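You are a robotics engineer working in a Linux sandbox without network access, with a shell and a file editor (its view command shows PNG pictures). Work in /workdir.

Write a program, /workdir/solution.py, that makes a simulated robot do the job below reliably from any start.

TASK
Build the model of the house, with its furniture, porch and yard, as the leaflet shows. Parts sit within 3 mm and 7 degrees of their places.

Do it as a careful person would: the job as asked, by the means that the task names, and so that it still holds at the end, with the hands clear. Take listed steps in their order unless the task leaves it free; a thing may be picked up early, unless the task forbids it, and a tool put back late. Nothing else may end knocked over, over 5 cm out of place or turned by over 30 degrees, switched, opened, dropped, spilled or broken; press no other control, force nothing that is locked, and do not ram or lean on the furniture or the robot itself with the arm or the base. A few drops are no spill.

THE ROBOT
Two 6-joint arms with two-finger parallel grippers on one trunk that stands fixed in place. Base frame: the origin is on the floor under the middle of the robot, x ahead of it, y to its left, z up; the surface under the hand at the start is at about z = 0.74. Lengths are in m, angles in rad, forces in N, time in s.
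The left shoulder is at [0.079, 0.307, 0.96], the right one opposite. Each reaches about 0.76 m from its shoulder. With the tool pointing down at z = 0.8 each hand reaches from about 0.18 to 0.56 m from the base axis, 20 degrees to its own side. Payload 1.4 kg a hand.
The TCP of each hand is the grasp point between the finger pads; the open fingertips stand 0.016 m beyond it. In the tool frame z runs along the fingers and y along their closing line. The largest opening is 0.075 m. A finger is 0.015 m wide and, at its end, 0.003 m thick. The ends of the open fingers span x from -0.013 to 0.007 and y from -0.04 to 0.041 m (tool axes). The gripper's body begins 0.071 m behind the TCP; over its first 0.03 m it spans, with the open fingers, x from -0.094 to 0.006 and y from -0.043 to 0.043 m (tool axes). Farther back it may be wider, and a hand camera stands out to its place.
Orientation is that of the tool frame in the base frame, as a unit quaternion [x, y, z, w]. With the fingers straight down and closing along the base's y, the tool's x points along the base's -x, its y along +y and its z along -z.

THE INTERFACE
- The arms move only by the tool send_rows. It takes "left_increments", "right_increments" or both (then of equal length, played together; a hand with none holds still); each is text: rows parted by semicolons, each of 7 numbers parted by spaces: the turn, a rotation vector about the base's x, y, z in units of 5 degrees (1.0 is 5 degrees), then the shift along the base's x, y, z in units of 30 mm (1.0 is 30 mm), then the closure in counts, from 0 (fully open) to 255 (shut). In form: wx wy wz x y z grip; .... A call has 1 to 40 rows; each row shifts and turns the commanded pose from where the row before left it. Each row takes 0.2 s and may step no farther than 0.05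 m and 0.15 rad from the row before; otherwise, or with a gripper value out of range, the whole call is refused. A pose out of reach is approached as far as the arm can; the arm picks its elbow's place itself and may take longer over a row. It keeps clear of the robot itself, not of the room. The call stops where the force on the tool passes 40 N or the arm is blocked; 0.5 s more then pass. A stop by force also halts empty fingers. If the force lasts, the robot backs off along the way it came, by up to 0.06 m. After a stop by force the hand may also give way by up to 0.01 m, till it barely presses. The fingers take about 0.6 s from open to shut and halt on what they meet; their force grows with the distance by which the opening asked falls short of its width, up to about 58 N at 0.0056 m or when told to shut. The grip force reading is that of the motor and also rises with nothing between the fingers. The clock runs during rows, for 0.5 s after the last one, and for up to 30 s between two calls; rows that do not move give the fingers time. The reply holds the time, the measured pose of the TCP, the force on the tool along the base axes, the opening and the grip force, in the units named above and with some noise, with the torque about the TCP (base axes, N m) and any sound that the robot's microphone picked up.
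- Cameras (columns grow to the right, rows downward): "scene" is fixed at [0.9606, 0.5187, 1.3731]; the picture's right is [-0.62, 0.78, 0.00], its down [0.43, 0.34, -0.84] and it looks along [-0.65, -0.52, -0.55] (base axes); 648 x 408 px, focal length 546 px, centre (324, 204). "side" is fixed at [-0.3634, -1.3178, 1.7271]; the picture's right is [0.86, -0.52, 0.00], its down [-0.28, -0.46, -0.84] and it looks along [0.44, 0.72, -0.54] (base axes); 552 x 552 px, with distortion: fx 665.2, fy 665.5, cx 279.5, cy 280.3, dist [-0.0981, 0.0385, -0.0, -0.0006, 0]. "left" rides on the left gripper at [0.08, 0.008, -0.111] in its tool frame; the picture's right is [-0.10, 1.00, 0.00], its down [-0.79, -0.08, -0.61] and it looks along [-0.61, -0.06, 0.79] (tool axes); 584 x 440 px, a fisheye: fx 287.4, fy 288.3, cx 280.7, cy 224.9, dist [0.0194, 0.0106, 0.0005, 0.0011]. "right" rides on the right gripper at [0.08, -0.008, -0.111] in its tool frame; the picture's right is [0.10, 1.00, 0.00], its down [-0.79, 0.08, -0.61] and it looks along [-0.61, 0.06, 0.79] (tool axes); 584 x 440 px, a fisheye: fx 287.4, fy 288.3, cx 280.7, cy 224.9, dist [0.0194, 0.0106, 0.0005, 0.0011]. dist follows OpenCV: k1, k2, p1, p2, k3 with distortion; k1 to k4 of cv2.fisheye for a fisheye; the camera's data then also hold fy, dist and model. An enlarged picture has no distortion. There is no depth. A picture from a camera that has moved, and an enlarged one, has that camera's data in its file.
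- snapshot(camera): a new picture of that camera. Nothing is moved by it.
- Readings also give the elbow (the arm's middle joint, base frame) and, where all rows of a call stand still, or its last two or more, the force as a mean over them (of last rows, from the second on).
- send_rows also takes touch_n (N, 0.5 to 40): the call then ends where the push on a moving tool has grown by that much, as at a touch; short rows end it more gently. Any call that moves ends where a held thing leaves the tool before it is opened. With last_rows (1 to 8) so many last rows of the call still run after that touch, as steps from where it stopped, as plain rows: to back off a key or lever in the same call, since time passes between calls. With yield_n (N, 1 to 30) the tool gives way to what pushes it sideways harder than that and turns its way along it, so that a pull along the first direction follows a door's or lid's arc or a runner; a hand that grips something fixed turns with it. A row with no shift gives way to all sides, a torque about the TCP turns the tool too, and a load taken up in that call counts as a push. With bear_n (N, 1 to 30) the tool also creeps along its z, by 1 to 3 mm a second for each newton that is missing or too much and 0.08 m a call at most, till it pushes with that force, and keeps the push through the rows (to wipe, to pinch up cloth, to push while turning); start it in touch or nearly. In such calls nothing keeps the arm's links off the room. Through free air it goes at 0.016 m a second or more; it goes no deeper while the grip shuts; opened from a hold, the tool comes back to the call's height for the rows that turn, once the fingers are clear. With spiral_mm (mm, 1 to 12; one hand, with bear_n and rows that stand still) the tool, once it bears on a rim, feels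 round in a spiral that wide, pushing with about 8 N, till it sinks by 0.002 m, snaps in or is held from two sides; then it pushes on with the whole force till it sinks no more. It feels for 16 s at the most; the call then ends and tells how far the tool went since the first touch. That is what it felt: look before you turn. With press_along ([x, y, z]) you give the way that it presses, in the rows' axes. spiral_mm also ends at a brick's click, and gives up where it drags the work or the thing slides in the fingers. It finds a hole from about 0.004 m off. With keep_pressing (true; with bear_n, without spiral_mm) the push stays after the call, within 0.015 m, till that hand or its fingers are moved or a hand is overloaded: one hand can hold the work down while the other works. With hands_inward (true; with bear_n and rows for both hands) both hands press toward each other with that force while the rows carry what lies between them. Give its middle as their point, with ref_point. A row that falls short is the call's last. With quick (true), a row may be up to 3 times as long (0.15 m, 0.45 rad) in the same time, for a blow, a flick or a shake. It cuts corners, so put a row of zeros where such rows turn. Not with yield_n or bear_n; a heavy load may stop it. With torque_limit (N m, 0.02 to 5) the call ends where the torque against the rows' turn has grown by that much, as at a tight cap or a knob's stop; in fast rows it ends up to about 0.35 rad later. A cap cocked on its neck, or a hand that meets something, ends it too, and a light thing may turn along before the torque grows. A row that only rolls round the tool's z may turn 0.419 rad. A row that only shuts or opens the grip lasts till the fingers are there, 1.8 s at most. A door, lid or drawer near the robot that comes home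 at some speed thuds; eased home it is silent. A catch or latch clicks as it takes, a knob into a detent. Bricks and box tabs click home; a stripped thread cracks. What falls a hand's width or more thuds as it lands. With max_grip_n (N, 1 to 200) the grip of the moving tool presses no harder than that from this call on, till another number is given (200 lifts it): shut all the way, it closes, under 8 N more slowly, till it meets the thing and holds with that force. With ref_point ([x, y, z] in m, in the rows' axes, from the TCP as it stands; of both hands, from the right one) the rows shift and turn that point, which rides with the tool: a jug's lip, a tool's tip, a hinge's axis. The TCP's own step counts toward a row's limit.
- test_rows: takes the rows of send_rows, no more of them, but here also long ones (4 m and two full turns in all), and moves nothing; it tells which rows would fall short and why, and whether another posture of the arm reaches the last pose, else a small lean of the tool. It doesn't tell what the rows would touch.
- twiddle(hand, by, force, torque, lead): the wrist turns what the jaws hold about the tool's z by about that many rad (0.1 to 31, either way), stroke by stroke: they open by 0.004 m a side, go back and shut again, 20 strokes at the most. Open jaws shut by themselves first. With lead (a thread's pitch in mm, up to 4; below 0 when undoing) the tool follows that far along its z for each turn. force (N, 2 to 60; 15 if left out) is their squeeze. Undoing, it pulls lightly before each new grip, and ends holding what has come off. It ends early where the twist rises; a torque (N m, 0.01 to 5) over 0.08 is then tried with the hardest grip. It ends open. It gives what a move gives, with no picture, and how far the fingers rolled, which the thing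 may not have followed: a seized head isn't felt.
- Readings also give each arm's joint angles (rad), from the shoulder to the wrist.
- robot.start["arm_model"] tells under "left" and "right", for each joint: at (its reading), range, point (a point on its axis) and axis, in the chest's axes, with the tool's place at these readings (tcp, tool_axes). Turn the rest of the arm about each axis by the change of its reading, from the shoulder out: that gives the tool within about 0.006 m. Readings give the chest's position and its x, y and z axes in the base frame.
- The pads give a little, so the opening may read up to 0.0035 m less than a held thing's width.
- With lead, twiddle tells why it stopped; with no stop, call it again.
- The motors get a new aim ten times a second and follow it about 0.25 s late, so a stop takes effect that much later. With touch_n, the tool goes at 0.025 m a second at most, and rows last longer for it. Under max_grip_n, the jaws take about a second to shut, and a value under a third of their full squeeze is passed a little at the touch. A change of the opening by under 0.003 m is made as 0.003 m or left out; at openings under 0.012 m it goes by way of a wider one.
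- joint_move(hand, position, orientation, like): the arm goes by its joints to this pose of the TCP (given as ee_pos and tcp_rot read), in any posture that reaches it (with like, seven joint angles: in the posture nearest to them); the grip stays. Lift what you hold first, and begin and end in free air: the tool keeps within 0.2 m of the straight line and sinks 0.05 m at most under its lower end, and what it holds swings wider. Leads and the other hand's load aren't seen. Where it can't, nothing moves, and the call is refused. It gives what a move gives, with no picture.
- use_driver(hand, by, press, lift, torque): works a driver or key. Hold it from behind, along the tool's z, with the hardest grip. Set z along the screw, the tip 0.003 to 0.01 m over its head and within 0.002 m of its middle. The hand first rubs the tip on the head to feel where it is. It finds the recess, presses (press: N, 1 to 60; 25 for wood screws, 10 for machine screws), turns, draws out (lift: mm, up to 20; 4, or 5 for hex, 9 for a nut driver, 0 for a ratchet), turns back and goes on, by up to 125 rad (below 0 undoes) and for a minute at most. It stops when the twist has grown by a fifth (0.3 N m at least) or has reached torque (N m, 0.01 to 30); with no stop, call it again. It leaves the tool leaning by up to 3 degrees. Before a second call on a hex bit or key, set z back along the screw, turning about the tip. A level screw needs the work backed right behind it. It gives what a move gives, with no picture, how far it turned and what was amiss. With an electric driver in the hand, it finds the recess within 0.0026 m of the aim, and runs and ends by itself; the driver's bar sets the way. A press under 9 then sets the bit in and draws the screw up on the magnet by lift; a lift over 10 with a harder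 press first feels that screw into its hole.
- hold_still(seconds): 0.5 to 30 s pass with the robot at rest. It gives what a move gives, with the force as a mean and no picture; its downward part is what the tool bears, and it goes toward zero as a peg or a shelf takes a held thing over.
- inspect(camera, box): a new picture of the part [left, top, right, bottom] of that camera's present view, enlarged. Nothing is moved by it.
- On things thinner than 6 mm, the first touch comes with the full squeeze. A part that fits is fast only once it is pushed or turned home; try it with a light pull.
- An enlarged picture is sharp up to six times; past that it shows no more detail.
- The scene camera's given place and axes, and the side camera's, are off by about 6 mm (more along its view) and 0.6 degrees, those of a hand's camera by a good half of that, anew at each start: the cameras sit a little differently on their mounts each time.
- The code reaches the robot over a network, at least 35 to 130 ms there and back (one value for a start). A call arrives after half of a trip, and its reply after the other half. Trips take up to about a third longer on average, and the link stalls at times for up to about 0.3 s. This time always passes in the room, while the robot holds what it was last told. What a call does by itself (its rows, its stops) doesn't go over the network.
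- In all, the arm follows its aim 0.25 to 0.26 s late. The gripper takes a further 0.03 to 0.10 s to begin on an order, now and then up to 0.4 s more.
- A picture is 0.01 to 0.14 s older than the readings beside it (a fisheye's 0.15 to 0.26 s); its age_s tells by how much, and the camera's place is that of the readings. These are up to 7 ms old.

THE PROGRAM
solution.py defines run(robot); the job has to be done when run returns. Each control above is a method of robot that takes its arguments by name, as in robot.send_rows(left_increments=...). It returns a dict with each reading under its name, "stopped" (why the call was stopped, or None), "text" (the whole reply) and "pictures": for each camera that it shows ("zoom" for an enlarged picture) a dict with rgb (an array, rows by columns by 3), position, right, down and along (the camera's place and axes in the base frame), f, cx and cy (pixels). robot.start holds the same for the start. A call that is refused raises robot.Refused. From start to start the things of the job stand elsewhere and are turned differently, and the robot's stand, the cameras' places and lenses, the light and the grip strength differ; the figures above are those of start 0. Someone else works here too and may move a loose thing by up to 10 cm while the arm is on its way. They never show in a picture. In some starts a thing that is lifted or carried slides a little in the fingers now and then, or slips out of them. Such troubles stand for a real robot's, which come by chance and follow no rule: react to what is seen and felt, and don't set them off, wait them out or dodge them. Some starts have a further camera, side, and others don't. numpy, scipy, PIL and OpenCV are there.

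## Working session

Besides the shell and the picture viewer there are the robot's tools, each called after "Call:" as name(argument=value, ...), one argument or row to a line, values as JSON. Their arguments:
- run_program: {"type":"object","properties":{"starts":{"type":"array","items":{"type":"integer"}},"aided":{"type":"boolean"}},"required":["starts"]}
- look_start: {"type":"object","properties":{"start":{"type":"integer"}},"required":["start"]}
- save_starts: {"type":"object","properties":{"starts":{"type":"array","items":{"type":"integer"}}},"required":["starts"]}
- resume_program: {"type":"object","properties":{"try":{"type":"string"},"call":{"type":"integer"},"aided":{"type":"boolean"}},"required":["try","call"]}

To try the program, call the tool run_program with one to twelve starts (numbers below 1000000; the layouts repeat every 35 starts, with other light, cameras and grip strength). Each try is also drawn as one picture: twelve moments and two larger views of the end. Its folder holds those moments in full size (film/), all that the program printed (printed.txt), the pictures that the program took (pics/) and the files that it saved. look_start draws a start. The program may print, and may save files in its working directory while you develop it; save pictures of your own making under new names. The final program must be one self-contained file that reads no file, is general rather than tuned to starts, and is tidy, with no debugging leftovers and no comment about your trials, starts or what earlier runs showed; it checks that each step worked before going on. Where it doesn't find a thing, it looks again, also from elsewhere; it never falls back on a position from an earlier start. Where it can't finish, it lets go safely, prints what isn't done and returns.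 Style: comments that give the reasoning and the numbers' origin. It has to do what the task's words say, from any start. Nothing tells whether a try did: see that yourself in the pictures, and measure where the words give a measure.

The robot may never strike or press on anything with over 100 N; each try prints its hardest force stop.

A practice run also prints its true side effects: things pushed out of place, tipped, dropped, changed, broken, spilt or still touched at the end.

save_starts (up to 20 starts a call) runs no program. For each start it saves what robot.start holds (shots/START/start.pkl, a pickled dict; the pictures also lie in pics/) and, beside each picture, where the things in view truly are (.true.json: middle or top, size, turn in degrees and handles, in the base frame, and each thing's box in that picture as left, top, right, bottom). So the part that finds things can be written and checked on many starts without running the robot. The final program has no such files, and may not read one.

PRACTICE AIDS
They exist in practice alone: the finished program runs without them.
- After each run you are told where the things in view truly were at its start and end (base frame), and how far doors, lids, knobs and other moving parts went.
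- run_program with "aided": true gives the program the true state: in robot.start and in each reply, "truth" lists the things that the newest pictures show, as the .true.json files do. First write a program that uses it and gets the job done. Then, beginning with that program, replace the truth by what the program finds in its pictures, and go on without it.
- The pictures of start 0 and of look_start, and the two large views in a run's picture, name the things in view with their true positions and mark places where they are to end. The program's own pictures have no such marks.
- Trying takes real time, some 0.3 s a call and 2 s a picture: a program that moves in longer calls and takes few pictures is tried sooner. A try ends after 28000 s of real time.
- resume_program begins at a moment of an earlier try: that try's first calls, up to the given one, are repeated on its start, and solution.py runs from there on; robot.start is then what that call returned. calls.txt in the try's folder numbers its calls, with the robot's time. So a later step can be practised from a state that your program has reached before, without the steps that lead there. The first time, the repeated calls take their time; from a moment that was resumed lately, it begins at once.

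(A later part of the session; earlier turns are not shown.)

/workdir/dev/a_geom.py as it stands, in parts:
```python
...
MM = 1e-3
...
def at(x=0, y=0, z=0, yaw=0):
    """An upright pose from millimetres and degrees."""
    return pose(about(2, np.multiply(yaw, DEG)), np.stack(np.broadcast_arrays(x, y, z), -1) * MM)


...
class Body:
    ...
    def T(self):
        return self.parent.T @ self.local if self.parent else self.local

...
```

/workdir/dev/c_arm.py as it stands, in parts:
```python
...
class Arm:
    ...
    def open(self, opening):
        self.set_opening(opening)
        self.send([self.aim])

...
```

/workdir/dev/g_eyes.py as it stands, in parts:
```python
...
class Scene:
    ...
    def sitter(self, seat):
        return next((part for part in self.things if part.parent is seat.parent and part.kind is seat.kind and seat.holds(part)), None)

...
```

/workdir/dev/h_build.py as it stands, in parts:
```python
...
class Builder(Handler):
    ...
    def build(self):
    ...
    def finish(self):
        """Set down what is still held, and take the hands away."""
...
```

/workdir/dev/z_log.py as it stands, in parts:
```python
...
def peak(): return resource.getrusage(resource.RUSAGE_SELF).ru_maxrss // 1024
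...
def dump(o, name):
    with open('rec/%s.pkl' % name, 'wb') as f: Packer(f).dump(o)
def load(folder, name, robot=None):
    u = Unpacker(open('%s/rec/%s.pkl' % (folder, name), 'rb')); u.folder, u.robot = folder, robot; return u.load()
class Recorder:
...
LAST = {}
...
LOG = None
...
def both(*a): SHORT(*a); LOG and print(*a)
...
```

```bash
cd /workdir/dev; cat g_eyes.py
```

```text
# ----------------------------------------------------------------------------------------------
# The scene: what is known of the room, and the looking that keeps it up to date. Its frame is
# the robot's, except that it is tied to the lawn base, to which the arms are calibrated.
# ----------------------------------------------------------------------------------------------

TOP = Body(Shape([box(3000, 3000, (700, TABLE_TOP / MM))]), np.eye(4))
MAT_TOP, LAWN_TOP = TABLE_TOP + MAT * MM, TABLE_TOP + (MAT + LAWN) * MM
# Until the kit has been looked over, the hands keep above all of it and short of the leaflet.
UNSEEN_KIT = Body(Shape([box(3000, 3000, (700, 865))]), np.eye(4))
UNSEEN_LEAFLET = Body(Shape([box((530, 900), 3000, (700, 1100))]), np.eye(4))
WORKSPACE = np.array([(0.16, -0.62), (0.7, 0.56)])  # the part of the table that the hands can reach
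# How far things may be off when a picture is fitted: what lies flat, what is seated, what is loose.
FLAT, SEATED, LOOSE = spread((0.02, 0.02, 0.1), (0.3, 0.3, 0.05)), spread(0.3, 0.3), spread(1.5, 1.5)


def level(T, z):
    return at(T[0, 3] / MM, T[1, 3] / MM, z / MM, np.arctan2(T[1, 0], T[0, 0]) / DEG)


class Scene:
    def __init__(self, robot):
        self.robot, self.lenses = robot, robot.start['pictures']
        self.arms = left, right = Arm(robot, 'left'), Arm(robot, 'right')
        left.other, right.other = right, left
        self.forget()

    def forget(self):
        """All parts exist from the start, though it isn't known where."""
        for arm in self.arms:
            arm.forget()
        self.tray, self.base = Part(TRAY), Part(BASE)
        self.parts, self.seats = [self.base] + [Part(kind) for kind, _, _ in STEPS], []
        for kind, under, T in STEPS:
            self.seats.append(Seat(kind, T, next(part for part in self.parts if part.kind is under), GATES.get(kind),
                                   next((seat for seat in self.seats if seat.kind is under), None)))
        self.doubts, self.leaflet, self.unseen = {}, UNSEEN_LEAFLET, [UNSEEN_KIT]
        self.overview = None  # the fixed camera's last whole view

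    @property
    def things(self):
        """All whose place is known. What sits on a lost part has gone with it."""
        return [thing for thing in (TOP, self.tray, *self.parts) if not any(body.lost for body in thing.lineage())]

    @property
    def missing(self):
        return sorted((part for part in self.parts if part.lost), key=lambda part: -part.shape.radius)

    @property
    def doubtful(self):
        """The things that didn't show where they should, or may have been pushed."""
        return [thing for thing in self.things if thing in self.doubts]

    def riders(self, part):
        """The part and all that sits on it."""
        return [rider for rider in self.parts if part in rider.lineage() and (rider is part or not rider.lost)]

    def whole(self, part):
        """The part and all that sits on it as one kind, to be searched for."""
        pieces = [(inv(part.T) @ rider.T, rider.shape) for rider in self.riders(part) if rider is not part]
        if not pieces:
            return part.kind
        solids = [Solid(apply(T, solid.corners) / MM, solid.colour) for T, shape in pieces for solid in shape.solids]
        lines = [np.r_[apply(T, line[:2]), line[2:] @ T[:3, :3].T]
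                 for T, shape in [(np.eye(4), part.shape), *pieces] for line in shape.edges[shape.painted]]
        return Kind(part.kind.name, Shape(part.shape.solids + solids, lines, part.shape.patches), 1, [])

    def sitter(self, seat):
        return next((part for part in self.things if part.parent is seat.parent and part.kind is seat.kind and seat.holds(part)), None)

    def place(self, part, T):
        """Take note of where a part stands: in a seat, or loose."""
        if part is self.base and not self.tray.lost:
            T = self.tray.T @ level(inv(self.tray.T) @ T, LAWN * MM)
        part.attach(None, T)
        part.attach(next((seat.parent for seat in self.seats if seat.kind is part.kind and seat.parent in self.things and seat.holds(part)), None))
        part.lost = False
        for rider in self.riders(part):
            self.doubts.pop(rider, None)

    def obstacles(self, *but):
        bodies = [thing for thing in self.things if thing not in but] + [self.leaflet, *self.unseen]
        if self.base.placed and (self.base.lost or self.base in self.doubts):
            # The house may stand anywhere within 10 cm of where it stood.
            top = max(rider.corners[:, 2].max() for rider in self.riders(self.base))
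            bodies.append(Body(Shape([box(460, 400, (700, top / MM))]), level(self.base.T, 0)))
        return bodies

    def own_bodies(self):
        """The robot as it stands at this moment."""
        return TRUNK + [Body(body.shape, body.local, body.parent) for arm in self.arms for body in (*arm.links, arm.hand)]

    def go(self, arm, goal):
        """Go to these joint angles through free air."""
        for q in route(arm, goal, self.obstacles(arm.load) + arm.other.bodies()):
            arm.trail.append(arm.q)
            arm.follow([q])
        arm.free_lag = arm.lag

    def park(self, arm):
        if not arm.parked:
            self.go(arm, PARKED)

    def travel(self, arm, goal):
        """As go, but the other arm makes way if it has to."""
        ahead = np.linspace(arm.q, goal, 12)[1:]
        if not arm.other.load and arm.clearance(ahead, WIDEST, arm.other.bodies(), arm.cargo).min() < MARGIN:
            self.park(arm.other)
        self.go(arm, goal)

    def face(self, arms, target, eyes, subject=None, others=(), bearing=CLEAR_VIEW):
        """Turn the camera of one of these arms to target, from another side than these eyes. That arm, or None.

        subject is a body that should show well. others are in the way besides the things.
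        """
        choices = []
        for arm in arms:
            obstacles = self.obstacles(arm.load) + list(others) + (arm.other.bodies() if arm.other.load else [])
            q = viewpoints(arm, target, (0.24, 0.3, 0.37), obstacles, bearing)
            if len(q):
                cameras = arm.cameras(q)
                sight = unit(target - cameras[:, :3, 3])
                novelty = np.min([np.full(len(q), 1.2)] + [angle(sight, unit(target - eye[:3, 3])) + 0.3 * angle(cameras[:, :3, 0], eye[:3, 0])
                                                           for eye in eyes], 0)
                # From 35 degrees off the vertical, tops and sides show about equally well.
                worth = (novelty - (angle(sight, -Z) - 35 * DEG) ** 2 - 0.1 * length((q - arm.q) * LEVERS)
                         - length(target - cameras[:, :3, 3]) - 2 * bool(arm.load))
                # The robot's platform must not stand between, nor close beside the line of sight.
                lines = target - sight[:, None] * np.linspace(0.03, 0.24, 8)[:, None]
                worth -= 3 * (gaps(lines, 0, TRUNK).min(1) < 0.015)
                best = np.argsort(-worth)
                best = best[np.unique(np.round(cameras[best, :3, 3] / 0.03), axis=0, return_index=True)[1]]
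                choices += [(worth[i], arm, q[i], cameras[i, :3, 3]) for i in best]
        choices = sorted(choices, key=lambda choice: -choice[0])[:60]
        if subject:
            # What the last view tells least is how far along it, across the table, a thing is.
            blind = unit((target - eyes[-1][:3, 3]) * (1, 1, 0.2)) if eyes else Z
            screens = [thing for thing in self.things if getattr(thing, 'kind', None) is not subject.kind or not subject.near(thing)]
            screens += TRUNK + [body for body in others if not isinstance(body, Keepout)]
            choices.sort(key=lambda choice: -0.5 * choice[0] - np.log(1 + telling(choice[3], subject, screens, blind)))
        for _, arm, q, _ in choices[:3]:
            try:
                self.travel(arm, q)
                return arm
            except NoWay:
                continue
        return None

    def pictures(self, arms, points=None, border=0.03):
        """New views from these hands, enlarged to the points and a border round them if that shows more."""
        replies = []
        for arm in arms:
            arm.update()
            frame = None if points is None else View(self.lenses[arm.name], arm.camera).frame(points, border)
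            replies.append(self.robot.inspect(camera=arm.name, box=frame) if frame else self.robot.snapshot(camera=arm.name))
        return [View(*reply['pictures'].values(), arm.camera, self.own_bodies()) for arm, reply in zip(arms, replies)]

    def steady(self, view):
        """The prior of a camera that was fitted to the base before, and has not moved."""
        return view.camera.local, spread(0.4, 2, view.eye - self.base.middle)

    def overlook(self, points):
        """An enlarged view of these points from the fixed camera; none if that can't be fitted to what stands there."""
        frame = self.overview.frame(points, 0.04)
        reply = self.robot.inspect(camera='scene', box=frame) if frame else self.robot.snapshot(camera='scene')
        view = View(*reply['pictures'].values(), Body(FAR_FIELD, self.overview.camera.local), [*self.own_bodies(), self.leaflet])
        standing = [thing for thing in self.things[1:] if not any(thing is arm.load for arm in self.arms)]
        if self.locate(view, standing, self.steady(view), 6 * MM) < SHOWN:
            return []
        self.overview.camera = view.camera
        return [view]

    def refit(self, views, part, doubt):
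        """Fit a part that may be this far off to views whose cameras are known. Its support."""
        things = self.things
        for view in views:
            view.claim([thing for thing in things[1:] if thing is not part], things)
        return best_fit([(view, part) for view in views], things, part, doubt) if views else UNTOLD

    def face_about(self, views, part):
        """Turn a part that has a front round, if it shows better so; says whether. What is alike both ways cancels out."""
        if len(part.kind.turns) > 1 or part is self.base or len(self.riders(part)) > 1:
            return False
        T, results = part.local, []
        for part.local in (T, T @ at(yaw=180)):
            matches = fit([(view, part) for view in views], self.things, {part: (part.local, LOOSE)}, 2 * MM)[0]
            results.append((sum(m.support() - UNTOLD * m.count for m in matches), part.local))
        turned = results[1][0] > results[0][0] + 3
        part.local = results[1][1] if turned else T
        return turned

    def locate(self, view, bodies, prior, reach):
        """Fit a camera to known bodies; their support. If that is poor, it may be off by more than its prior has it."""
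        camera, things, pairs = view.camera, self.things, [(view, body) for body in bodies]
        view.claim([], [])
        matches = fit(pairs, things, {camera: prior}, reach)[0]
        T, plain = camera.local, support(matches)
        if matches and plain < PLAIN:
            camera.local = prior[0]
            shown = best_fit([(view, m.body) for m in matches], things, camera, prior[1] + spread(0.2, 1.2))
            if shown > max(plain + 0.04, SHOWN):
                return shown
            camera.local = T
        return plain

    def measure(self, views, subject=None, doubt=None, keep=(), reach=3 * MM):
        """Fit the hands' cameras, a subject and all else that shows to new views. Says whether the subject showed.

        The arms learn from it. Bystanders may give a little, but only those in keep stay so; if they
        don't show where they should, they are noted as doubtful.
        """
        arms, things = [arm for arm in self.arms if any(view.camera is arm.camera for view in views)], self.things
        bystanders = [thing for thing in things[1:] if thing is not subject and self.doubts.keys().isdisjoint(thing.lineage())]
        priors = {thing: (thing.local, FLAT if thing in (self.tray, self.base) else SEATED if thing.seated else LOOSE) for thing in bystanders}
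        priors |= {view.camera: self.steady(view) for view in views} | {arm.camera: arm.calibration.predict()[:2] for arm in arms}
        # First the cameras, so that it is known which edges are the bystanders'.
        for view in views:
            self.locate(view, bystanders, priors[view.camera], reach)
        matches, covariances = fit(list(itertools.product(views, bystanders)), things, priors, 2.5 * MM)
        if subject:
            priors[subject] = subject.local, doubt
            self.refit(views, subject, doubt)
            matches, covariances = fit([(m.view, m.body) for m in matches] + [(view, subject) for view in views], things, priors, 1.5 * MM)
        shown = not subject or support(matches, subject) > FAINT.get(subject.kind, SHOWN)
        self.doubts |= {thing: support(matches, thing) for thing in bystanders if thing is not self.tray and support(matches, thing) < thing.alarm}
        sound = shown and not (self.base in bystanders and self.base in self.doubts)
        for body, (local, _) in priors.items():
            if not (shown if body is subject else sound) or (body in bystanders and body not in (self.tray, self.base, *keep)):
                body.local = local
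        for arm in arms if sound else ():
            arm.calibration.learn(arm.camera.local, covariances[arm.camera])
        return shown

    def look_over(self, places, views, part=None):
        """Add a view of each of these places to views; enlarged, if it is for the sake of a part."""
        for place in places:
            arm = self.face(self.arms, place, [view.camera.T for view in views[-3:]], part)
            if arm:
                views += self.pictures([arm], part.corners if part else None, 0.06)
                self.measure(views[-1:], reach=6 * MM)
        return views

    # ---- The first look round ----

    def search_base(self, view, seeds=None):
        """The base's score and pose as one view has it, with the camera up to some degrees off."""
        search = Search([view], [TOP])
        if seeds is None:
            seeds = search.seeds(BASE, BASE.rests[:1], grid(BASE.shape, (0.2, -0.3), (0.6, 0.2)) + Z * MAT * MM)
        return search.best(BASE.shape, seeds, six((2, 2, 3), 8), 8 * MM)

    def set_base(self, rough):
        """The fixed camera knows its place better than a raw hand does: if it agrees, it sets the frame."""
        score, T = self.search_base(self.overview)
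        agrees = score > FOUND and np.all(np.abs(difference(T, rough)) < six(12, 70))
        self.place(self.base, level(T if agrees else rough, LAWN_TOP))
        if agrees:
            self.overview.camera.local = self.base.T @ inv(T) @ self.overview.camera.local

    def sees_base(self, views, reach):
        """Measure while the base is all that is known, and so fixes the frame. Says whether it showed."""
        T, self.base.alarm = self.base.T, SHOWN
        self.measure(views, reach=reach)
        self.base.local, self.base.alarm = T, GONE
        return self.doubts.pop(self.base, None) is None

    def calibrate(self, arm):
        """Views of the base from all round, until five have taught the arm where it truly is."""
        eyes, good = [], []
        while len(good) < 5:
            known = not self.base.lost
            if len(eyes) > 11 or not self.face([arm], self.base.middle if known else np.array([0.37, -0.06, LAWN_TOP]), eyes):
                raise Trouble(f'the {arm.name} hand cannot see the lawn base')
            view, = self.pictures([arm])
            camera, doubt, _ = arm.calibration.predict()
            eyes.append(camera)
            score, T = self.search_base(view, camera @ inv(scattered(camera, 2 * doubt, 2500)) @ self.base.T if good else None)
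            if score > FOUND:
                if not known:
                    self.set_base(T)
                view.camera.local = self.base.T @ inv(T) @ camera
                if self.sees_base([view], 2.5 * MM):
                    good.append(view)
        return good

    def measure_fingers(self, arm):
        """The camera's mount is off by up to a centimetre; its own fingers, narrow and wide, tell how."""
        given, eyes, results = arm.hand.local, [], []
        doubt = spread(0.4, (3, 3, 6))
        # The dark fingers show best against the lawn.
        while len(eyes) < 4 and self.face([arm], self.base.middle, eyes, bearing=BEHIND_FINGERS):
            eyes.append(arm.camera.T)
            camera, hand, pairs = Body(FIELD, np.eye(4)), Body(Shape(finger_solids(14, 7)), given), []
            for opening in (0.014, WIDEST):
                arm.open(opening)
                fingers = Shape(finger_solids(arm.opening / MM, 7))
                view, = self.pictures([arm], apply(arm.hand.T, fingers.corners[fingers.corners[:, 2] > -0.03]), 0.015)
                view.camera, view.blockers = camera, [Body(RAIL, np.eye(4), hand)]
                pairs.append((view, Body(fingers, np.eye(4), hand)))
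            results.append((best_fit(pairs, [], hand, doubt), hand.local))
            if results[-1][0] > 0.9 * PLAIN:
                break
        arm.hand.local = max(results + [(1.1 * GONE, given)], key=lambda result: result[0])[1]

    def find_tray(self, views):
        """The mat lies lengthwise before the robot, under the base."""
        search = Search(views, self.things)
        seeds = pose(p=self.base.T[:3, 3] - Z * LAWN * MM) @ lattice(np.arange(-90, 91, 9), np.arange(-120, 121, 9), np.arange(-15, 16, 1.5))
        scatter = six((0.01, 0.01, 0.8), (5, 5, 0.1))
        _, T = search.best(LOADED_TRAY, seeds, scatter, 6 * MM)
        # Its many parallel edges leave false fits a few millimetres beside the true one.
        beside = T @ at((0, 5, -5, 0, 0), (0, 0, 0, 5, -5))
        score, T = search.polish(LOADED_TRAY, beside, np.diag(scatter ** 2), 3 * MM)
        if score < FOUND / 2:
            raise Trouble('the mat is not to be seen')
        self.tray.local, self.tray.shape, self.tray.lost = T, LOADED_TRAY, False
        self.leaflet = Body(leaflet_shape(110), at(205, 0, -MAT), self.tray)

    def find_leaflet(self, views):
        """If it can't be made out, the hands go on keeping off all the room where it might stand."""
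        seeds = self.leaflet.T @ lattice(np.arange(-15, 50, 10), np.arange(-150, 151, 10), np.arange(-10, 11, 2)) @ SHEET_LEAN
        score, T = Search(views, self.things).best(SHEET, seeds, six((0.01, 0.5, 1), (6, 6, 1)), 7 * MM)
        if score > FOUND:
            self.leaflet = Body(leaflet_shape(10), level(T, TABLE_TOP))

    def tour(self, views):
        """Views of both ends of the mat and of the table beyond them."""
        for side in (-1, 1):
            places = np.array([(-60, 250, 30), (110, 250, 30), (-60, 400, 0), (90, 400, 0), (200, 400, 0)]) * (1, side, 1) * MM
            self.look_over(apply(self.tray.T, places), views)
        return views

    def check_holders(self, views):
        """Tell which of the missing parts stand in the holders."""
        missing, search = self.missing, Search(views, self.things)
        worth = np.zeros((len(SLOTS), len(missing)))
        for row, (kinds, local) in zip(worth, SLOTS):
            for kind in kinds:
                part = Part(kind, local, self.tray)
                # The score knows the colours; the support has every window's edge.
                row[[kind is other.kind for other in missing]] = (search.score(kind.shape, part.T[None], 1.2 * MM)[0] + support(
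                    [Matches(view, part, self.things, 1.5 * MM) for view in views], part))
        for i, j in zip(*linear_sum_assignment(-worth)):
            if worth[i, j] > SHOWN + FOUND / 2:
                self.place(missing[j], self.tray.T @ SLOTS[i][1])

    def survey(self):
        picture = self.robot.snapshot(camera='scene')['pictures']['scene']
        self.overview, views = View(picture, Body(FAR_FIELD, camera_pose(picture)), self.own_bodies()), []
        for arm in self.arms:
            self.park(arm.other)
            views += self.calibrate(arm)
            self.measure_fingers(arm)
        # Both arms have learnt from the same base only if the first still finds it in its place.
        if not (self.face(self.arms[:1], self.base.middle, []) and self.sees_base(self.pictures(self.arms[:1]), 5 * MM)):
            raise Trouble('the lawn base was moved')
        self.find_tray(views)
        self.tour(views)
        # The first views were taken with the arms still poorly known; fit all of them once more, together.
        priors = {view.camera: (view.camera.local, spread(0.3, 2.5)) for view in views} | {self.tray: (self.tray.local, 25 * FLAT)}
        fit(list(itertools.product(views, (self.base, self.tray))), self.things, priors, 3 * MM)
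        self.find_leaflet(views)
        self.check_holders(views)
        self.tray.shape = TRAY.shape
        self.believe(self.find_missing(views, self.missing, WORKSPACE, MAT_TOP + 4 * MM))
        self.unseen = []

    # ---- Finding parts ----

    def confirm(self, part):
        """Some close looks at where a part is thought to be, to measure it afresh. Says whether it is there."""
        views, before = self.look_over([part.middle] * (3 if part.seated else 2), [], part), part.T
        others = [thing for thing in self.things if part not in thing.lineage()]
        score, T = Search(views, others).near(self.whole(part), before, not part.seated and part is not self.base) if views else (0, before)
        there, part.score = score > LIKELY, score
        if part.seated and not part.lost:
            # In the house a part may be hidden or in deep shade. So it stays unless its edges are missing, or show better elsewhere.
            stays, local = self.refit(views, part, part.play), part.local
            part.attach(part.parent, T)
            if not there or self.refit(views, part, SEATED) < stays + 0.08:
                part.local, there = local, stays > GONE + 0.04
            T = part.T
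        part.lost = not there
        if there:
            if part in self.doubts and length(apply(T, part.shape.corners) - apply(before, part.shape.corners)).max() < 2 * MM:
                part.alarm = min(part.alarm, self.doubts[part] - 0.03)  # a false alarm: this part just shows poorly
            self.place(part, T)
            if self.face_about(views, part):
                self.place(part, part.T)
            part.searches = 0
        return there

    def find_missing(self, views, parts, area, highest=np.inf):
        """Search these views for some missing parts, between two corners of the table and no higher than this.

        Upright comes before lying, and the likeliest places first. Each find is to get a closer look. One that
        stays faint may be a mere likeness, so the search goes on; those are returned as (score, part, pose).
        """
        search, hunches = Search(views, self.things), []
        upright, lying = slice(1), slice(1, None)
        for rests, some in (*itertools.product((upright, lying), (slice(700), slice(700, 3500))), (upright, slice(3500, 8000))):
            guesses = {}
            for part in [part for part in parts if part.lost and (rests is upright or part is not self.base)]:
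                kind = self.whole(part)
                places = grid(kind.shape, *area)
                places = places[(search.ground(places) < highest) & (gaps(places + Z * 0.02, 0, [self.leaflet]) > 0)]
                places = search.likely(kind.shape, places)[some]
                score, T = search.find(kind, kind.rests[rests], places) if len(places) else (0, None)
                if score < FOUND or np.any((T[:2, 3] < WORKSPACE[0]) | (T[:2, 3] > WORKSPACE[1])):
                    continue
                if score > SURE and not part.placed:
                    self.place(part, T)
                    self.doubts[part] = 1
                    search.add(part)
                else:
                    guesses[score] = part, T
            for _, (part, T) in sorted(guesses.items(), reverse=True):
                was = part.parent, part.local, True
                part.attach(None, T)
                there = search.sound(part.shape, T[None])[0] > 0.5 and self.confirm(part)
                if there and part.score > SURE:
                    for rider in self.riders(part):
                        search.add(rider)
                else:
                    hunches += [(part.score, part, part.T)] * bool(there)
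                    part.parent, part.local, part.lost = was
        return hunches

    def believe(self, hunches):
        """A part that shows plainly nowhere is taken to be where it showed best."""
        for score, part, T in sorted(hunches, key=lambda hunch: -hunch[0]):
            if part.lost and Search([], self.things).sound(part.shape, T[None])[0] > 0.5:
                self.place(part, T)
                part.score = score

    def seek(self):
        """Look for the missing parts round where they were last, then all over the table."""
        self.unseen, hunches = [UNSEEN_KIT], []
        try:
            for arm in self.arms:
                self.park(arm)
            for part in self.missing:
                part.searches += 1
                if part.placed and part.lost:
                    middle = np.r_[part.middle[:2], MAT_TOP].clip((*WORKSPACE[0], 0), (*WORKSPACE[1], 1))
                    # Things are moved by up to 10 cm, and bounce about as far.
                    views = self.look_over(middle + np.array([(1, 1, 0), (-1, -1, 0), (1, -1, 0), (-1, 1, 0)]) * 0.04, [])
                    hunches += self.find_missing(views, [part], middle[:2] + np.array([[-0.14], [0.14]]))
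            if self.missing:
                views = self.tour(self.look_over(apply(self.tray.T, np.array([(0, -100, 0), (0, 100, 0)] * 2) * MM), []))
                hunches += self.find_missing(views, self.missing, WORKSPACE)
        finally:
            self.unseen = []
        self.believe(hunches)
        for part in self.missing:
            if part.seated:  # it is nowhere else, so it is still in its seat and only shows poorly
                self.place(part, part.T)
                part.alarm = 0

    def inspect(self):
        """Look the house over from all round. What doesn't show where it should, or shows better elsewhere, is doubted."""
        house = self.riders(self.base)[1:]
        views = self.look_over([np.mean([part.middle for part in house], 0)] * 5, [])
        for part in house if self.base not in self.doubts else ():
            local, best = part.local, self.refit(views, part, part.play)
            part.local = local
            plain = support(fit([(view, part) for view in views], self.things, {part: (local, SEATED)}, 1.2 * MM)[0])
            if plain < SHOWN:
                part.local = local
            if plain < part.alarm + 0.04 or best > max(plain + 0.07, SHOWN):
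                self.doubts[part] = 1
```

```bash
cd /workdir/dev; grep -n "def load" -A28 z_log.py; grep -n "def dump" -A16 z_log.py; grep -nE "^STEP| TAKE| PUT" ../runs/029_start34/log.txt | cut -c1-70 | head -24; cat ../runs/029_start34/calls.txt | sed -n '120,128p'
```

```text
39:def load(folder, name, robot=None):
40-    u = Unpacker(open('%s/rec/%s.pkl' % (folder, name), 'rb')); u.folder, u.robot = folder, robot; return u.load()
41-class Recorder:
42-    def __init__(self, robot):
43-        os.makedirs('rec', exist_ok=True); self.robot, self.start, self.Refused, self.calls, self.moves, self.t = robot, robot.start, robot.Refused, 0, [], 0
44-        self.keep(robot.start)
45-    def keep(self, r):
46-        self.last = r
47-        for p in r.get('pictures', {}).values():
48-            p['rgb'] = np.asarray(p['rgb']); n = LAST['pics'] = LAST.get('pics', -1) + 1; PICS[id(p['rgb'])] = (n,); weakref.finalize(p['rgb'], PICS.pop, id(p['rgb']), None); cv2.imwrite('rec/%03d.png' % n, p['rgb'][..., ::-1])
49-    def __getattr__(self, name):
50-        def call(**k):
51-            r = getattr(self.robot, name)(**k); self.calls += 1; self.keep(r)
52-            self.moves.append((name, k, {a: b for a, b in r.items() if a != 'pictures'}))
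53-            extra = [l for l in r['text'].split('\n') if any(w in l.lower() for w in ('sound', 'hear', 'thud', 'click'))]
54-            if r['stopped'] or extra: both('  !! call', self.calls, r['stopped'], extra)
55-            return r
56-        return call
57-def wrap(owner, name):
58-    def deco(f):
59-        old = owner[name] if isinstance(owner, dict) else getattr(owner, name)
60-        new = lambda *a, **k: f(old, *a, **k)
61-        owner.__setitem__(name, new) if isinstance(owner, dict) else setattr(owner, name, new)
62-    return deco
63-LAST = {}
64-SHORT = print
65-LOG = None
66-def print(*a, **k):
67-    if LOG: SHORT(*a, file=LOG, flush=True)
37:def dump(o, name):
38-    with open('rec/%s.pkl' % name, 'wb') as f: Packer(f).dump(o)
39-def load(folder, name, robot=None):
40-    u = Unpacker(open('%s/rec/%s.pkl' % (folder, name), 'rb')); u.folder, u.robot = folder, robot; return u.load()
41-class Recorder:
42-    def __init__(self, robot):
43-        os.makedirs('rec', exist_ok=True); self.robot, self.start, self.Refused, self.calls, self.moves, self.t = robot, robot.start, robot.Refused, 0, [], 0
44-        self.keep(robot.start)
45-    def keep(self, r):
46-        self.last = r
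47-        for p in r.get('pictures', {}).values():
48-            p['rgb'] = np.asarray(p['rgb']); n = LAST['pics'] = LAST.get('pics', -1) + 1; PICS[id(p['rgb'])] = (n,); weakref.finalize(p['rgb'], PICS.pop, id(p['rgb']), None); cv2.imwrite('rec/%03d.png' % n, p['rgb'][..., ::-1])
49-    def __getattr__(self, name):
50-        def call(**k):
51-            r = getattr(self.robot, name)(**k); self.calls += 1; self.keep(r)
52-            self.moves.append((name, k, {a: b for a, b in r.items() if a != 'pictures'}))
53-            extra = [l for l in r['text'].split('\n') if any(w in l.lower() for w in ('sound', 'hear', 'thud', 'click'))]
71:STEP c62 t229 mem 907
79:STEP c66 t243 mem 907
87:STEP c72 t256 mem 907
96:STEP c76 t266 mem 907
107:STEP c80 t278 mem 907
118:STEP c85 t289 mem 907
132:STEP c93 t305 mem 907
141:STEP c97 t315 mem 907
159:STEP c101 t336 mem 907
160: TAKE c101 left sofa (372.3 297.1 757.6 yaw 81.1 lean 3.4) width 2
168:STEP c109 t346 mem 907
169: PUT c109 left sofa seat (385.5 -61.6 771.0 yaw -90.6 lean 0.0) le
195:STEP c133 t387 mem 907
196: TAKE c133 left table (243.5 373.4 754.2 yaw 5.2 lean 15.2) width 
203:STEP c142 t399 mem 907
204: PUT c142 left table seat (372.6 -122.6 771.1 yaw -90.5 lean 0.1) 
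232:STEP c169 t438 mem 907
233: TAKE c169 left doorway_w (247.2 160.5 761.5 yaw 89.5 lean 0.1) wi
240:STEP c176 t449 mem 907
241: PUT c176 left doorway_w seat (320.7 -89.9 771.3 yaw -90.5 lean 0.
273:STEP c207 t500 mem 907
274: TAKE c207 right long_bric (337.2 159.7 761.6 yaw 89.5 lean 0.1) w
284:STEP c219 t512 mem 907
285: PUT c219 right long_bric seat (424.9 -91.1 771.3 yaw 89.5 lean 0.
120 416.8 s inspect
121 416.9 s inspect
122 420.2 s send_rows
123 421.2 s send_rows
124 422.2 s send_rows
125 423.8 s send_rows
126 423.9 s inspect
127 424.0 s inspect
128 424.1 s inspect
```

```bash
cd /workdir/dev; cat > z_mov.py <<'E'
RESUME = ('/workdir/runs/029_start34', 109)
SHIFT = (45, -20, 0, 9)
UNTIL = 3
MOST = 420
real_run = run
def run(robot):
    global LOG
    robot = Recorder(robot); LAST['t0'] = time.time(); LOG = open('log.txt', 'w')
    LAST['until'] = lambda b: UNTIL < 20 and len(b.done) >= UNTIL or robot.calls > MOST
    b = load(RESUME[0], 's%04d' % RESUME[1], robot); robot.calls = RESUME[1]
    b.base.local = b.base.local @ at(*SHIFT)
    try:
        b.build(); b.finish()
    except Exception: both(traceback.format_exc())
    both('seated', sum(bool(b.sitter(s)) for s in b.seats), 'base', (b.base.T[:3, 3] / MM).round(1))
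    dump(b, 'end')
    pickle.dump((robot.moves, LAST.get('sends')), open('rec/moves.pkl', 'wb')); both('time %.0f calls %d mem %d' % (time.time() - LAST['t0'], robot.calls, peak()))
E
./mk z_mov.py; ls ../runs/029_start34/rec | grep s01
```

```text
s0101.pkl
s0109.pkl
s0133.pkl
s0142.pkl
s0169.pkl
s0176.pkl
```

Call:
resume_program(
  try="029_start34",
  call=109,
)

```text
start 34: the program ran to its end; ended at 760 s after 158 calls; force stops 0; side effects: none; picture: runs/030_start34/film.png
truly, at the start (base frame, m): model lawn base middle [0.345, -0.1, 0.76], turned -90.0 degrees; brick doorway wall middle [0.245, 0.15, 0.788], turned -90.0 degrees; long brick wall middle [0.335, 0.15, 0.788], turned -90.0 degrees; short brick wall middle [0.44, 0.085, 0.788], turned 0.0 degrees; short brick wall middle [0.44, 0.175, 0.788], turned 0.0 degrees; long blue wall middle [0.2, 0.15, 0.788], turned -90.0 degrees; long blue wall middle [0.29, 0.15, 0.788], turned -90.0 degrees; short blue wall middle [0.44, 0.13, 0.788], turned 0.0 degrees; short blue wall middle [0.44, 0.22, 0.788], turned 0.0 degrees; tiny dining table middle [0.24, 0.366, 0.76], turned -174.0 degrees; tiny sofa middle [0.37, 0.288, 0.764], turned 82.0 degrees; tiny bed middle [0.336, 0.39, 0.755], turned 152.0 degrees; porch column middle [0.47, -0.49, 0.785], turned -90.0 degrees; porch column middle [0.26, -0.49, 0.785], turned -90.0 degrees; porch roof middle [0.495, 0.338, 0.761], turned -123.0 degrees; model tree middle [0.314, -0.467, 0.782], turned -118.0 degrees
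truly, at the end (base frame, m): model lawn base middle [0.345, -0.1, 0.76], turned -90.0 degrees; brick doorway wall middle [0.321, -0.1, 0.798], turned -90.0 degrees; long brick wall middle [0.335, 0.15, 0.788], turned -90.0 degrees; short brick wall middle [0.44, 0.085, 0.788], turned 0.0 degrees; short brick wall middle [0.44, 0.175, 0.788], turned 0.0 degrees; long blue wall middle [0.2, 0.15, 0.788], turned -90.0 degrees; long blue wall middle [0.29, 0.15, 0.788], turned -90.0 degrees; short blue wall middle [0.44, 0.13, 0.788], turned 0.0 degrees; short blue wall middle [0.44, 0.22, 0.788], turned 0.0 degrees; tiny dining table middle [0.373, -0.132, 0.778], turned 90.0 degrees; tiny sofa middle [0.385, -0.072, 0.778], turned -91.0 degrees; tiny bed middle [0.336, 0.39, 0.755], turned 152.0 degrees; porch column middle [0.47, -0.49, 0.785], turned -90.0 degrees; porch column middle [0.26, -0.49, 0.785], turned -90.0 degrees; porch roof middle [0.495, 0.338, 0.761], turned -123.0 degrees; model tree middle [0.314, -0.467, 0.782], turned -118.0 degrees
TROUBLE c118 step 1 the place of the sofa has moved
seated 3 base [345.1 -90.7 771.5]
time 296 calls 267 mem 258
```

```bash
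cd /workdir/dev; ./lg 030_start34 109 175 | cut -c1-150 | grep -v -E "fix c|glide|fixed" | head -50; grep -nE " PUT" ../runs/029_start34/log.txt | cut -c1-40 | tr '\n' ' '
```

```text
STEP c109 t0 mem 124
 PUT c109 left sofa seat (360.3 -100.5 771.0 yaw -81.6 lean 0.0) lean 10
   travel left 4 10.5s [0.2 -0.1 0 0.5 1.1 -0.4]
   travel right 2 6.5s [0.4 -0.2 -0.2 -0.6 -1.3 1.4]
   locate 0.20 -> 0.27 [0 0 0 0 0 0]
  m1 c118 p[0, 1] ok 3.0s lawn_base 0.18/1143 sofa 0.56/265 | cam[0.1 0 -0.1 0.2 -0.8 -0.2] cam[-0.1 -0.2 0 -0.7 -0.9 -1.2] sofa[0.6 -1.8 0.3 -1.2 0.1
     rel [-0.3 -1.8 -0.4 0.5 1.4 22.2]
TROUBLE c118 step 1 the place of the sofa has moved
STEP c118 t24 mem 220
 confirm lawn_base (324.8 -134.1 771.0 yaw -81.6 lean 0.0)
   travel right 3 11.2s [-0.1 0.1 0.2 0.3 -1.8 0.5]
  m2 c122 p[3] ok 0.5s | cam[0.1 0 -0.1 -0.5 0.2 0 ]
   travel right 2 7.7s [0.3 0.1 -0.1 0 -0.1 0.1]
  m3 c125 p[4] ok 0.2s | cam[-0.1 -0.2 0 -0.6 -0.1 -0.5]
  near lawn base 0.22 (341.6 -115.6 782.5 yaw -91.5 lean 2.8) [-1.7 -2.2 -9.9 16.7 18.5 11.5] 1.0s
  NOT THERE
STEP c125 t48 mem 220
   travel right 1 3.6s [-0.3 -0.2 0.1 0.8 -0.1 0.8]
  m4 c130 p[5] ok 0.4s | cam[0 0.1 0.1 -0.2 -0.1 -0.6]
   travel right 1 4.6s [0.1 0 0.1 -2.4 -1.2 -0.3]
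  m5 c132 p[6] ok 0.2s | cam[-0.1 0 -0.1 0.7 -0.3 -1.4]
   travel right 1 3.5s [-0.2 0.2 0 1.4 -0.3 -2.6]
  m6 c134 p[7] ok 0.2s | cam[0 0 0 0 0 -0.3]
   travel right 1 4.9s [0.2 0 -0.1 -0.2 0.4 1.3]
  m7 c136 p[8] ok 0.3s | cam[0.1 0 0 0.1 0.2 -0.2]
 find_missing 1 lawn_base
  find lawn base 1 441 0.64 (345.1 -90.6 771.2 yaw -90.5 lean 0.1) 1.8s
 confirm lawn_base (345.1 -90.6 771.2 yaw -90.5 lean 0.1)
   travel right 2 4.9s [0.1 -0.2 -0.1 -0.8 -1.1 0.1]
  m8 c139 p[9] ok 0.4s | cam[0.1 -0.1 0.1 0.2 1 0.2]
   travel right 2 7.6s [-0.4 -0.4 0 1.4 1 -0.3]
  m9 c142 p[10] ok 0.4s | cam[0.1 0.1 0.1 -0.1 0.7 -0.3]
  near lawn base 0.58 (345.1 -90.6 771.2 yaw -90.6 lean 0.1) [0 0 -0.1 0 0 0 ] 0.8s
  there
 still missing hunches
STEP c142 t100 mem 258
 PUT c142 left sofa seat (385.4 -63.0 771.6 yaw -90.6 lean 0.1) lean 8
   travel left 4 12.2s [0 0.2 -0.2 -1.2 0.6 -0.6]
   travel right 1 5.7s [0.5 0 0.4 -2.7 1.7 1.3]
  m10 c150 p[11, 12, 13] ok 1.0s lawn_base 0.75/1507 sofa 0.62/288 | cam[0.2 0.2 0 -0.3 0.1 -1 ] cam[0.1 -0.1 0 -0.1 -0.1 0.4] cam[-0.1 0 0 0 0.5 1.9]
     rel [-0.7 1.4 0.4 -4.2 -0.5 23.9]
  m11 c155 p[14, 15, 16] ok 1.4s lawn_base 0.75/1415 sofa 0.61/281 | cam[0 0 0 -0.3 0 0 ] cam[0 0 0 0.1 -0.1 0.2] cam[-0.1 -0.1 -0.1 -0.8 -0.4 2.2] so
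     rel [0.6 1.5 0.1 0.2 -0.6 12.3]
  m12 c162 p[17, 18, 19] ok 1.4s lawn_base 0.76/1397 sofa 0.60/427 | cam[0.1 0 0 -0.4 -0.2 -0.3] cam[0 0 0 0 0.1 0 ] cam[-0.1 -0.1 -0.1 -1.3 -0.8 2.7]
     rel [0 -1.9 -0.1 -0.1 -0.4 10.6]
  m13 c169 p[20, 21, 22] ok 1.0s lawn_base 0.75/1342 sofa 0.63/358 | cam[0.1 -0.1 0 -0.4 0.1 -0.1] cam[0 0 0 0.1 -0.1 0.1] cam[-0.1 -0.2 -0.2 -3.6 -1.
     rel [0.7 1.9 -0.1 0 0.3 4.8]
  m14 c173 p[23, 24, 25] ok 0.8s lawn_base 0.75/1282 sofa 0.66/346 | cam[0.1 -0.1 0 0 0 0.3] cam[0 0 0 0 0 0.2] cam[-0.1 -0.2 -0.2 -3.6 -1.3 4.2] sofa
     rel [0.4 -1.4 0 0.2 0.3 0.7]
169: PUT c109 left sofa seat (385.5 -61. 204: PUT c142 left table seat (372.6 -12 241: PUT c176 left doorway_w seat (320.7 285: PUT c219 right long_bric seat (424. 322: PUT c255 right short_bri seat (372. 376: PUT c299 left short_bri seat (373.5 439: PUT c354 right column seat (292.7 - 475: PUT c387 right column seat (292.5 - 509: PUT c417 left porch_roo seat (292.7 539: PUT c448 right sign seat (274.7 -17 573: PUT c479 right tree seat (280.3 10. 609: PUT c515 right tree seat (406.8 -19 666: PUT c558 right upper_flo seat (372. 736: PUT c607 left bed SPOT (374.8 -42.7 758: PUT c632 right bed SPOT (361.9 -51. 780: PUT c652 right bed seat (372.4 -132 819: PUT c690 right long_blue seat (321. 852: PUT c721 right long_blue seat (425. 891: PUT c758 right short_blu seat (373. 937: PUT c796 left short_blu seat (373.6 1014: PUT c857 right roof seat (373.0 -9 1088: PUT c914 right chimney_p seat (373 
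```

```bash
cd /workdir/dev; sed -i "s/, 109)/, 721)/; s/^SHIFT.*/SHIFT = (85, -25, 0, -12)/; s/^UNTIL.*/UNTIL = 17/; s/^MOST.*/MOST = 1200/" z_mov.py; ./mk z_mov.py
```

```text
(no output)
```

Call:
resume_program(
  try="029_start34",
  call=721,
)

```text
start 34: the program ran to its end; ended at 3676 s after 527 calls; force stops 0; side effects: none; picture: runs/031_start34/film.png
truly, at the start (base frame, m): model lawn base middle [0.345, -0.1, 0.76], turned -90.0 degrees; brick doorway wall middle [0.245, 0.15, 0.788], turned -90.0 degrees; long brick wall middle [0.335, 0.15, 0.788], turned -90.0 degrees; short brick wall middle [0.44, 0.085, 0.788], turned 0.0 degrees; short brick wall middle [0.44, 0.175, 0.788], turned 0.0 degrees; long blue wall middle [0.2, 0.15, 0.788], turned -90.0 degrees; long blue wall middle [0.29, 0.15, 0.788], turned -90.0 degrees; short blue wall middle [0.44, 0.13, 0.788], turned 0.0 degrees; short blue wall middle [0.44, 0.22, 0.788], turned 0.0 degrees; tiny dining table middle [0.24, 0.366, 0.76], turned -174.0 degrees; tiny sofa middle [0.37, 0.288, 0.764], turned 82.0 degrees; tiny bed middle [0.336, 0.39, 0.755], turned 152.0 degrees; porch column middle [0.47, -0.49, 0.785], turned -90.0 degrees; porch column middle [0.26, -0.49, 0.785], turned -90.0 degrees; porch roof middle [0.495, 0.338, 0.761], turned -123.0 degrees; model tree middle [0.314, -0.467, 0.782], turned -118.0 degrees
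truly, at the end (base frame, m): model lawn base middle [0.345, -0.1, 0.76], turned -90.0 degrees; brick doorway wall middle [0.314, -0.1, 0.799], turned -90.0 degrees; long brick wall middle [0.432, -0.1, 0.799], turned -90.0 degrees; short brick wall middle [0.373, -0.191, 0.796], turned 0.0 degrees; short brick wall middle [0.373, -0.024, 0.798], turned 0.0 degrees; long blue wall middle [0.289, 0.151, 0.788], turned -90.0 degrees; long blue wall middle [0.314, -0.106, 0.829], turned -91.0 degrees; short blue wall middle [0.44, 0.13, 0.788], turned 0.0 degrees; short blue wall middle [0.44, 0.22, 0.788], turned 0.0 degrees; tiny dining table middle [0.373, -0.132, 0.778], turned 90.0 degrees; tiny sofa middle [0.385, -0.072, 0.778], turned -89.0 degrees; tiny bed middle [0.371, -0.148, 0.826], turned -90.0 degrees; porch column middle [0.293, -0.119, 0.795], turned 90.0 degrees; porch column middle [0.296, -0.081, 0.795], turned 90.0 degrees; porch roof middle [0.221, -0.098, 0.762], turned 0.0 degrees; model tree middle [0.282, -0.047, 0.784], turned 3.0 degrees
TROUBLE c728 step 16 the place of the long blue wall has moved
TROUBLE c792 step 1 not found: lawn base
TROUBLE c856 step 16 things are not as they were round the place of the long blue wall
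TROUBLE c1061 step 1 not found: lawn base
TROUBLE c1107 step 1 not found: lawn base
TROUBLE c1153 step 1 not found: lawn base
TROUBLE c1199 step 1 not found: lawn base
TROUBLE c1245 step 1 not found: lawn base
seated 2 base [344.3 -92.1 771.2]
time 1446 calls 1248 mem 1767
```

View /workdir/runs/031_start34/film.png

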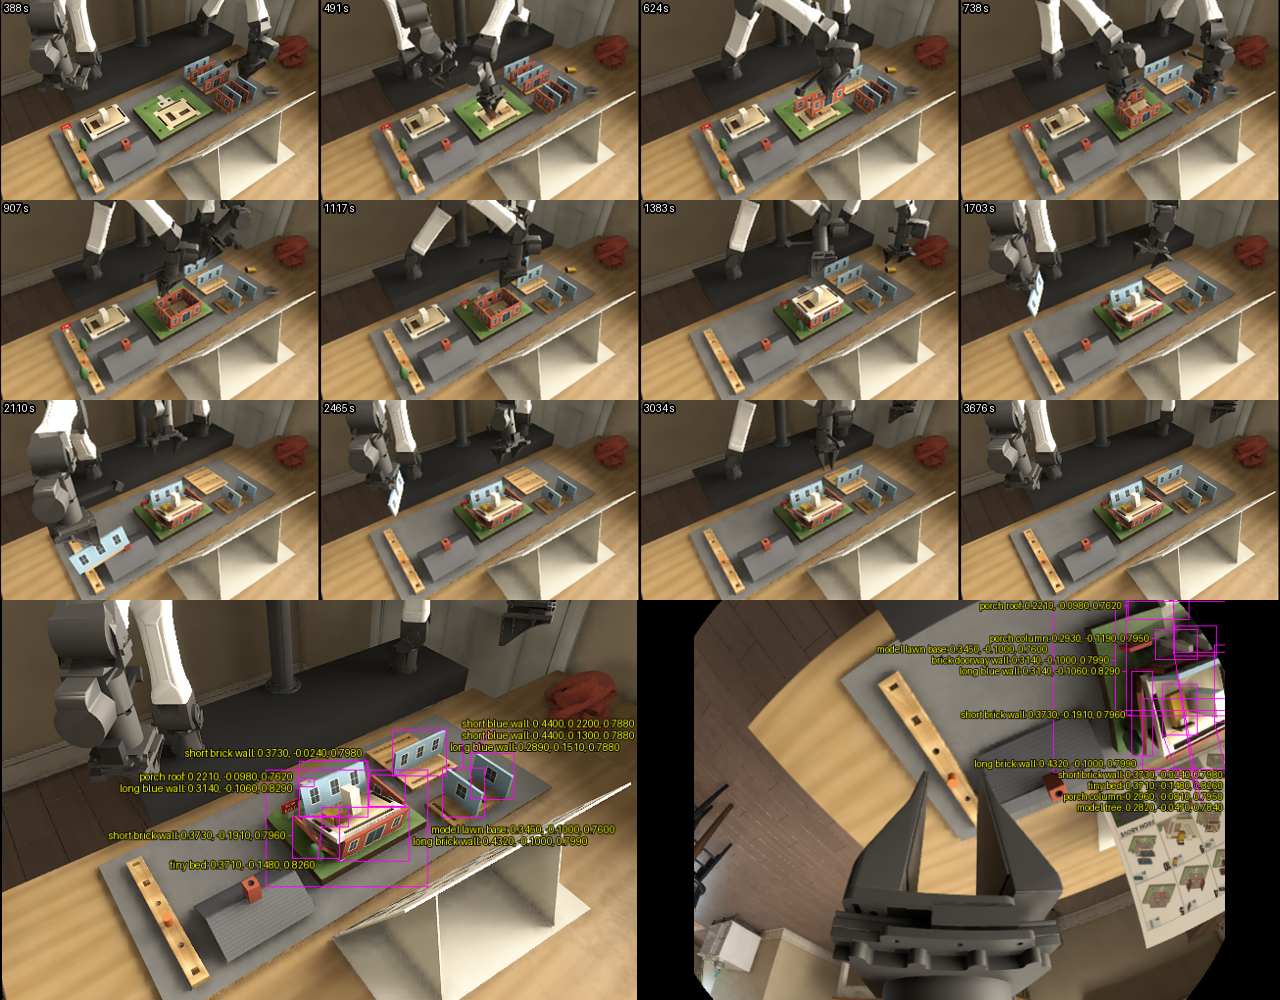

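```bash
cd /workdir/dev; ./lg 031_start34 721 900 | cut -c1-130 | grep -v -E "fix c|glide|fixed|travel|^  m[0-9]+ c[0-9]+ p[^ ]* ok [0-9.]*s \|" | head -70
```

```text
STEP c721 t0 mem 124
 PUT c721 right long_blue seat (397.7 -193.1 844.5 yaw 77.5 lean 0.2) lean 10
  m1 c728 p[0, 1] ok 3.2s lawn_base 0.28/55 upper_flo 0.27/548 bed 0.26/140 long_blue 0.26/564 long_blue 0.78/419 | cam[0 0.1 -0.1
     rel [0.1 -0.4 0 0.1 -0.4 76.7]
TROUBLE c728 step 16 the place of the long blue wall has moved
STEP c728 t21 mem 192
 confirm lawn_base (319.4 -175.4 770.9 yaw -102.5 lean 0.1)
  near lawn base 0.10 (320.3 -161.0 768.0 yaw 82.8 lean 8.5) [-10.9 -6.7 -174.6 0.9 14.4 -2.9] 3.4s
  NOT THERE
STEP c733 t34 mem 1602
 find_missing 1 lawn_base
  find lawn base 1 361 0.22 (345.1 -90.3 772.5 yaw -90.2 lean 2.0) 4.4s
 confirm lawn_base (345.1 -90.3 772.5 yaw -90.2 lean 2.0)
  near lawn base 0.26 (346.1 -90.0 774.9 yaw -89.9 lean 3.1) [0.1 -1.2 0.4 1 0.3 2.4] 3.0s
  NOT THERE
 still missing lawn_base hunches
 find_missing 2 lawn_base
  find lawn base 1 700 0.26 (345.2 -90.4 770.5 yaw -90.7 lean 0.6) 9.4s
 confirm lawn_base (345.2 -90.4 770.5 yaw -90.7 lean 0.6)
  near lawn base 0.26 (355.1 -90.9 758.2 yaw -90.7 lean 8.6) [-0.1 -8.8 -0.1 9.9 -0.5 -12.3] 3.8s
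  NOT THERE
  find lawn base 1 1816 0.25 (345.2 -90.4 770.5 yaw -90.7 lean 0.6) 8.2s
 confirm lawn_base (345.2 -90.4 770.5 yaw -90.7 lean 0.6)
  near lawn base 0.28 (347.7 -91.3 758.5 yaw -96.0 lean 5.2) [-3.1 -4.7 -5.3 2.5 -0.9 -12 ] 3.9s
  NOT THERE
 still missing lawn_base hunches
TROUBLE c792 step 1 not found: lawn base
STEP c792 t203 mem 1749
 find_missing 3 lawn_base
  find lawn base 1 361 0.25 (345.5 -90.5 771.7 yaw -90.6 lean 0.1) 6.2s
 confirm lawn_base (345.5 -90.5 771.7 yaw -90.6 lean 0.1)
  near lawn base 0.27 (346.9 -90.7 768.6 yaw -90.0 lean 1.1) [0.7 0.9 0.6 1.4 -0.2 -3.1] 3.9s
  NOT THERE
 still missing lawn_base hunches
 find_missing 4 lawn_base
  find lawn base 1 700 0.26 (345.1 -90.6 770.4 yaw -90.6 lean 0.6) 10.4s
 confirm lawn_base (345.1 -90.6 770.4 yaw -90.6 lean 0.6)
  near lawn base 0.22 (347.6 -89.6 768.6 yaw -91.3 lean 4.3) [-3.7 -3.2 -0.6 2.5 1 -1.8] 4.1s
  NOT THERE
  find lawn base 1 1816 0.24 (345.2 -90.6 770.6 yaw -90.6 lean 0.6) 11.6s
 confirm lawn_base (345.2 -90.6 770.6 yaw -90.6 lean 0.6)
  near lawn base 0.29 (346.6 -90.5 769.8 yaw -90.5 lean 2.6) [-1.5 2.1 0.1 1.4 0.1 -0.8] 4.3s
  there
 still missing lawn_base hunches lawn_base 0.29
STEP c849 t388 mem 1767
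 PUT c849 right long_blue seat (426.8 -91.4 844.8 yaw 89.4 lean 0.2) lean 10
   locate 0.42 -> 0.46 [0 0 0 0 0 0]
  m52 c856 p[53, 54] ok 3.0s lawn_base 0.60/74 bed 0.37/133 long_blue 0.25/634 long_blue 0.77/402 | cam[-0.1 0 0 0.1 1.3 0.3] cam[
     rel [0 0.4 0.3 4.2 0.2 66.5]
TROUBLE c856 step 16 things are not as they were round the place of the long blue wall
STEP c856 t413 mem 1767
 confirm long_blue (322.7 -89.6 843.7 yaw 88.9 lean 0.9)
  m53 c859 p[56] ok 1.9s lawn_base 0.65/103 porch_roo 0.32/65 | cam[0 -0.1 0 0.7 -0.4 -0.1]
  m54 c861 p[57] ok 2.9s lawn_base 0.64/211 doorway_w 0.29/119 porch_roo 0.36/66 upper_flo 0.39/422 | cam[0 0 -0.1 0.1 -0.3 -0.4] 
  m55 c864 p[58] ok 0.3s lawn_base 0.64/114 porch_roo 0.37/67 | cam[0 0 -0.1 -0.5 0 0.3]
  near long blue wall 0.16 (304.5 -101.1 846.7 yaw 82.8 lean 24.8) [-21.8 -11.7 -3.9 -18 -12.1 3 ] 0.6s
   refit long_blue 0.30 [-0.2 -4.2 -0.5 0.5 0.4 0.9] misfit 1.9 4.3
  NOT THERE seated
STEP c864 t437 mem 1767
 confirm doorway_w (321.3 -90.6 771.4 yaw 89.7 lean 1.0)
  m56 c866 p[59] ok 2.8s lawn_base 0.66/306 porch_roo 0.25/65 upper_flo 0.26/383 | cam[0 0 0 0.1 -0.1 -0.2] DOUBT porch_roo:0.25 u
   locate 0.53 -> 0.60 [0 0 0 0 0 0]
  m57 c868 p[60] ok 1.6s lawn_base 0.68/294 | cam[0 0.1 0 -0.3 -0.1 0 ]
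  m58 c870 p[61] ok 0.3s lawn_base 0.67/300 | cam[-0.1 0 0 0.5 -0.2 0.7]
  near doorway wall 0.32 (320.1 -90.3 772.2 yaw 89.4 lean 11.9) [-0.2 -10.9 -0.5 -1 0.3 0.8] 0.7s
   refit doorway_w 0.71 [-0.2 -11 -0.4 -0.9 0.3 0.8]
   refit doorway_w 0.72 [0 -0.1 0 0 0 0 ]
  there
STEP c870 t457 mem 1767
 confirm upper_flo (374.3 -89.4 833.5 yaw -90.8 lean 0.9)
```

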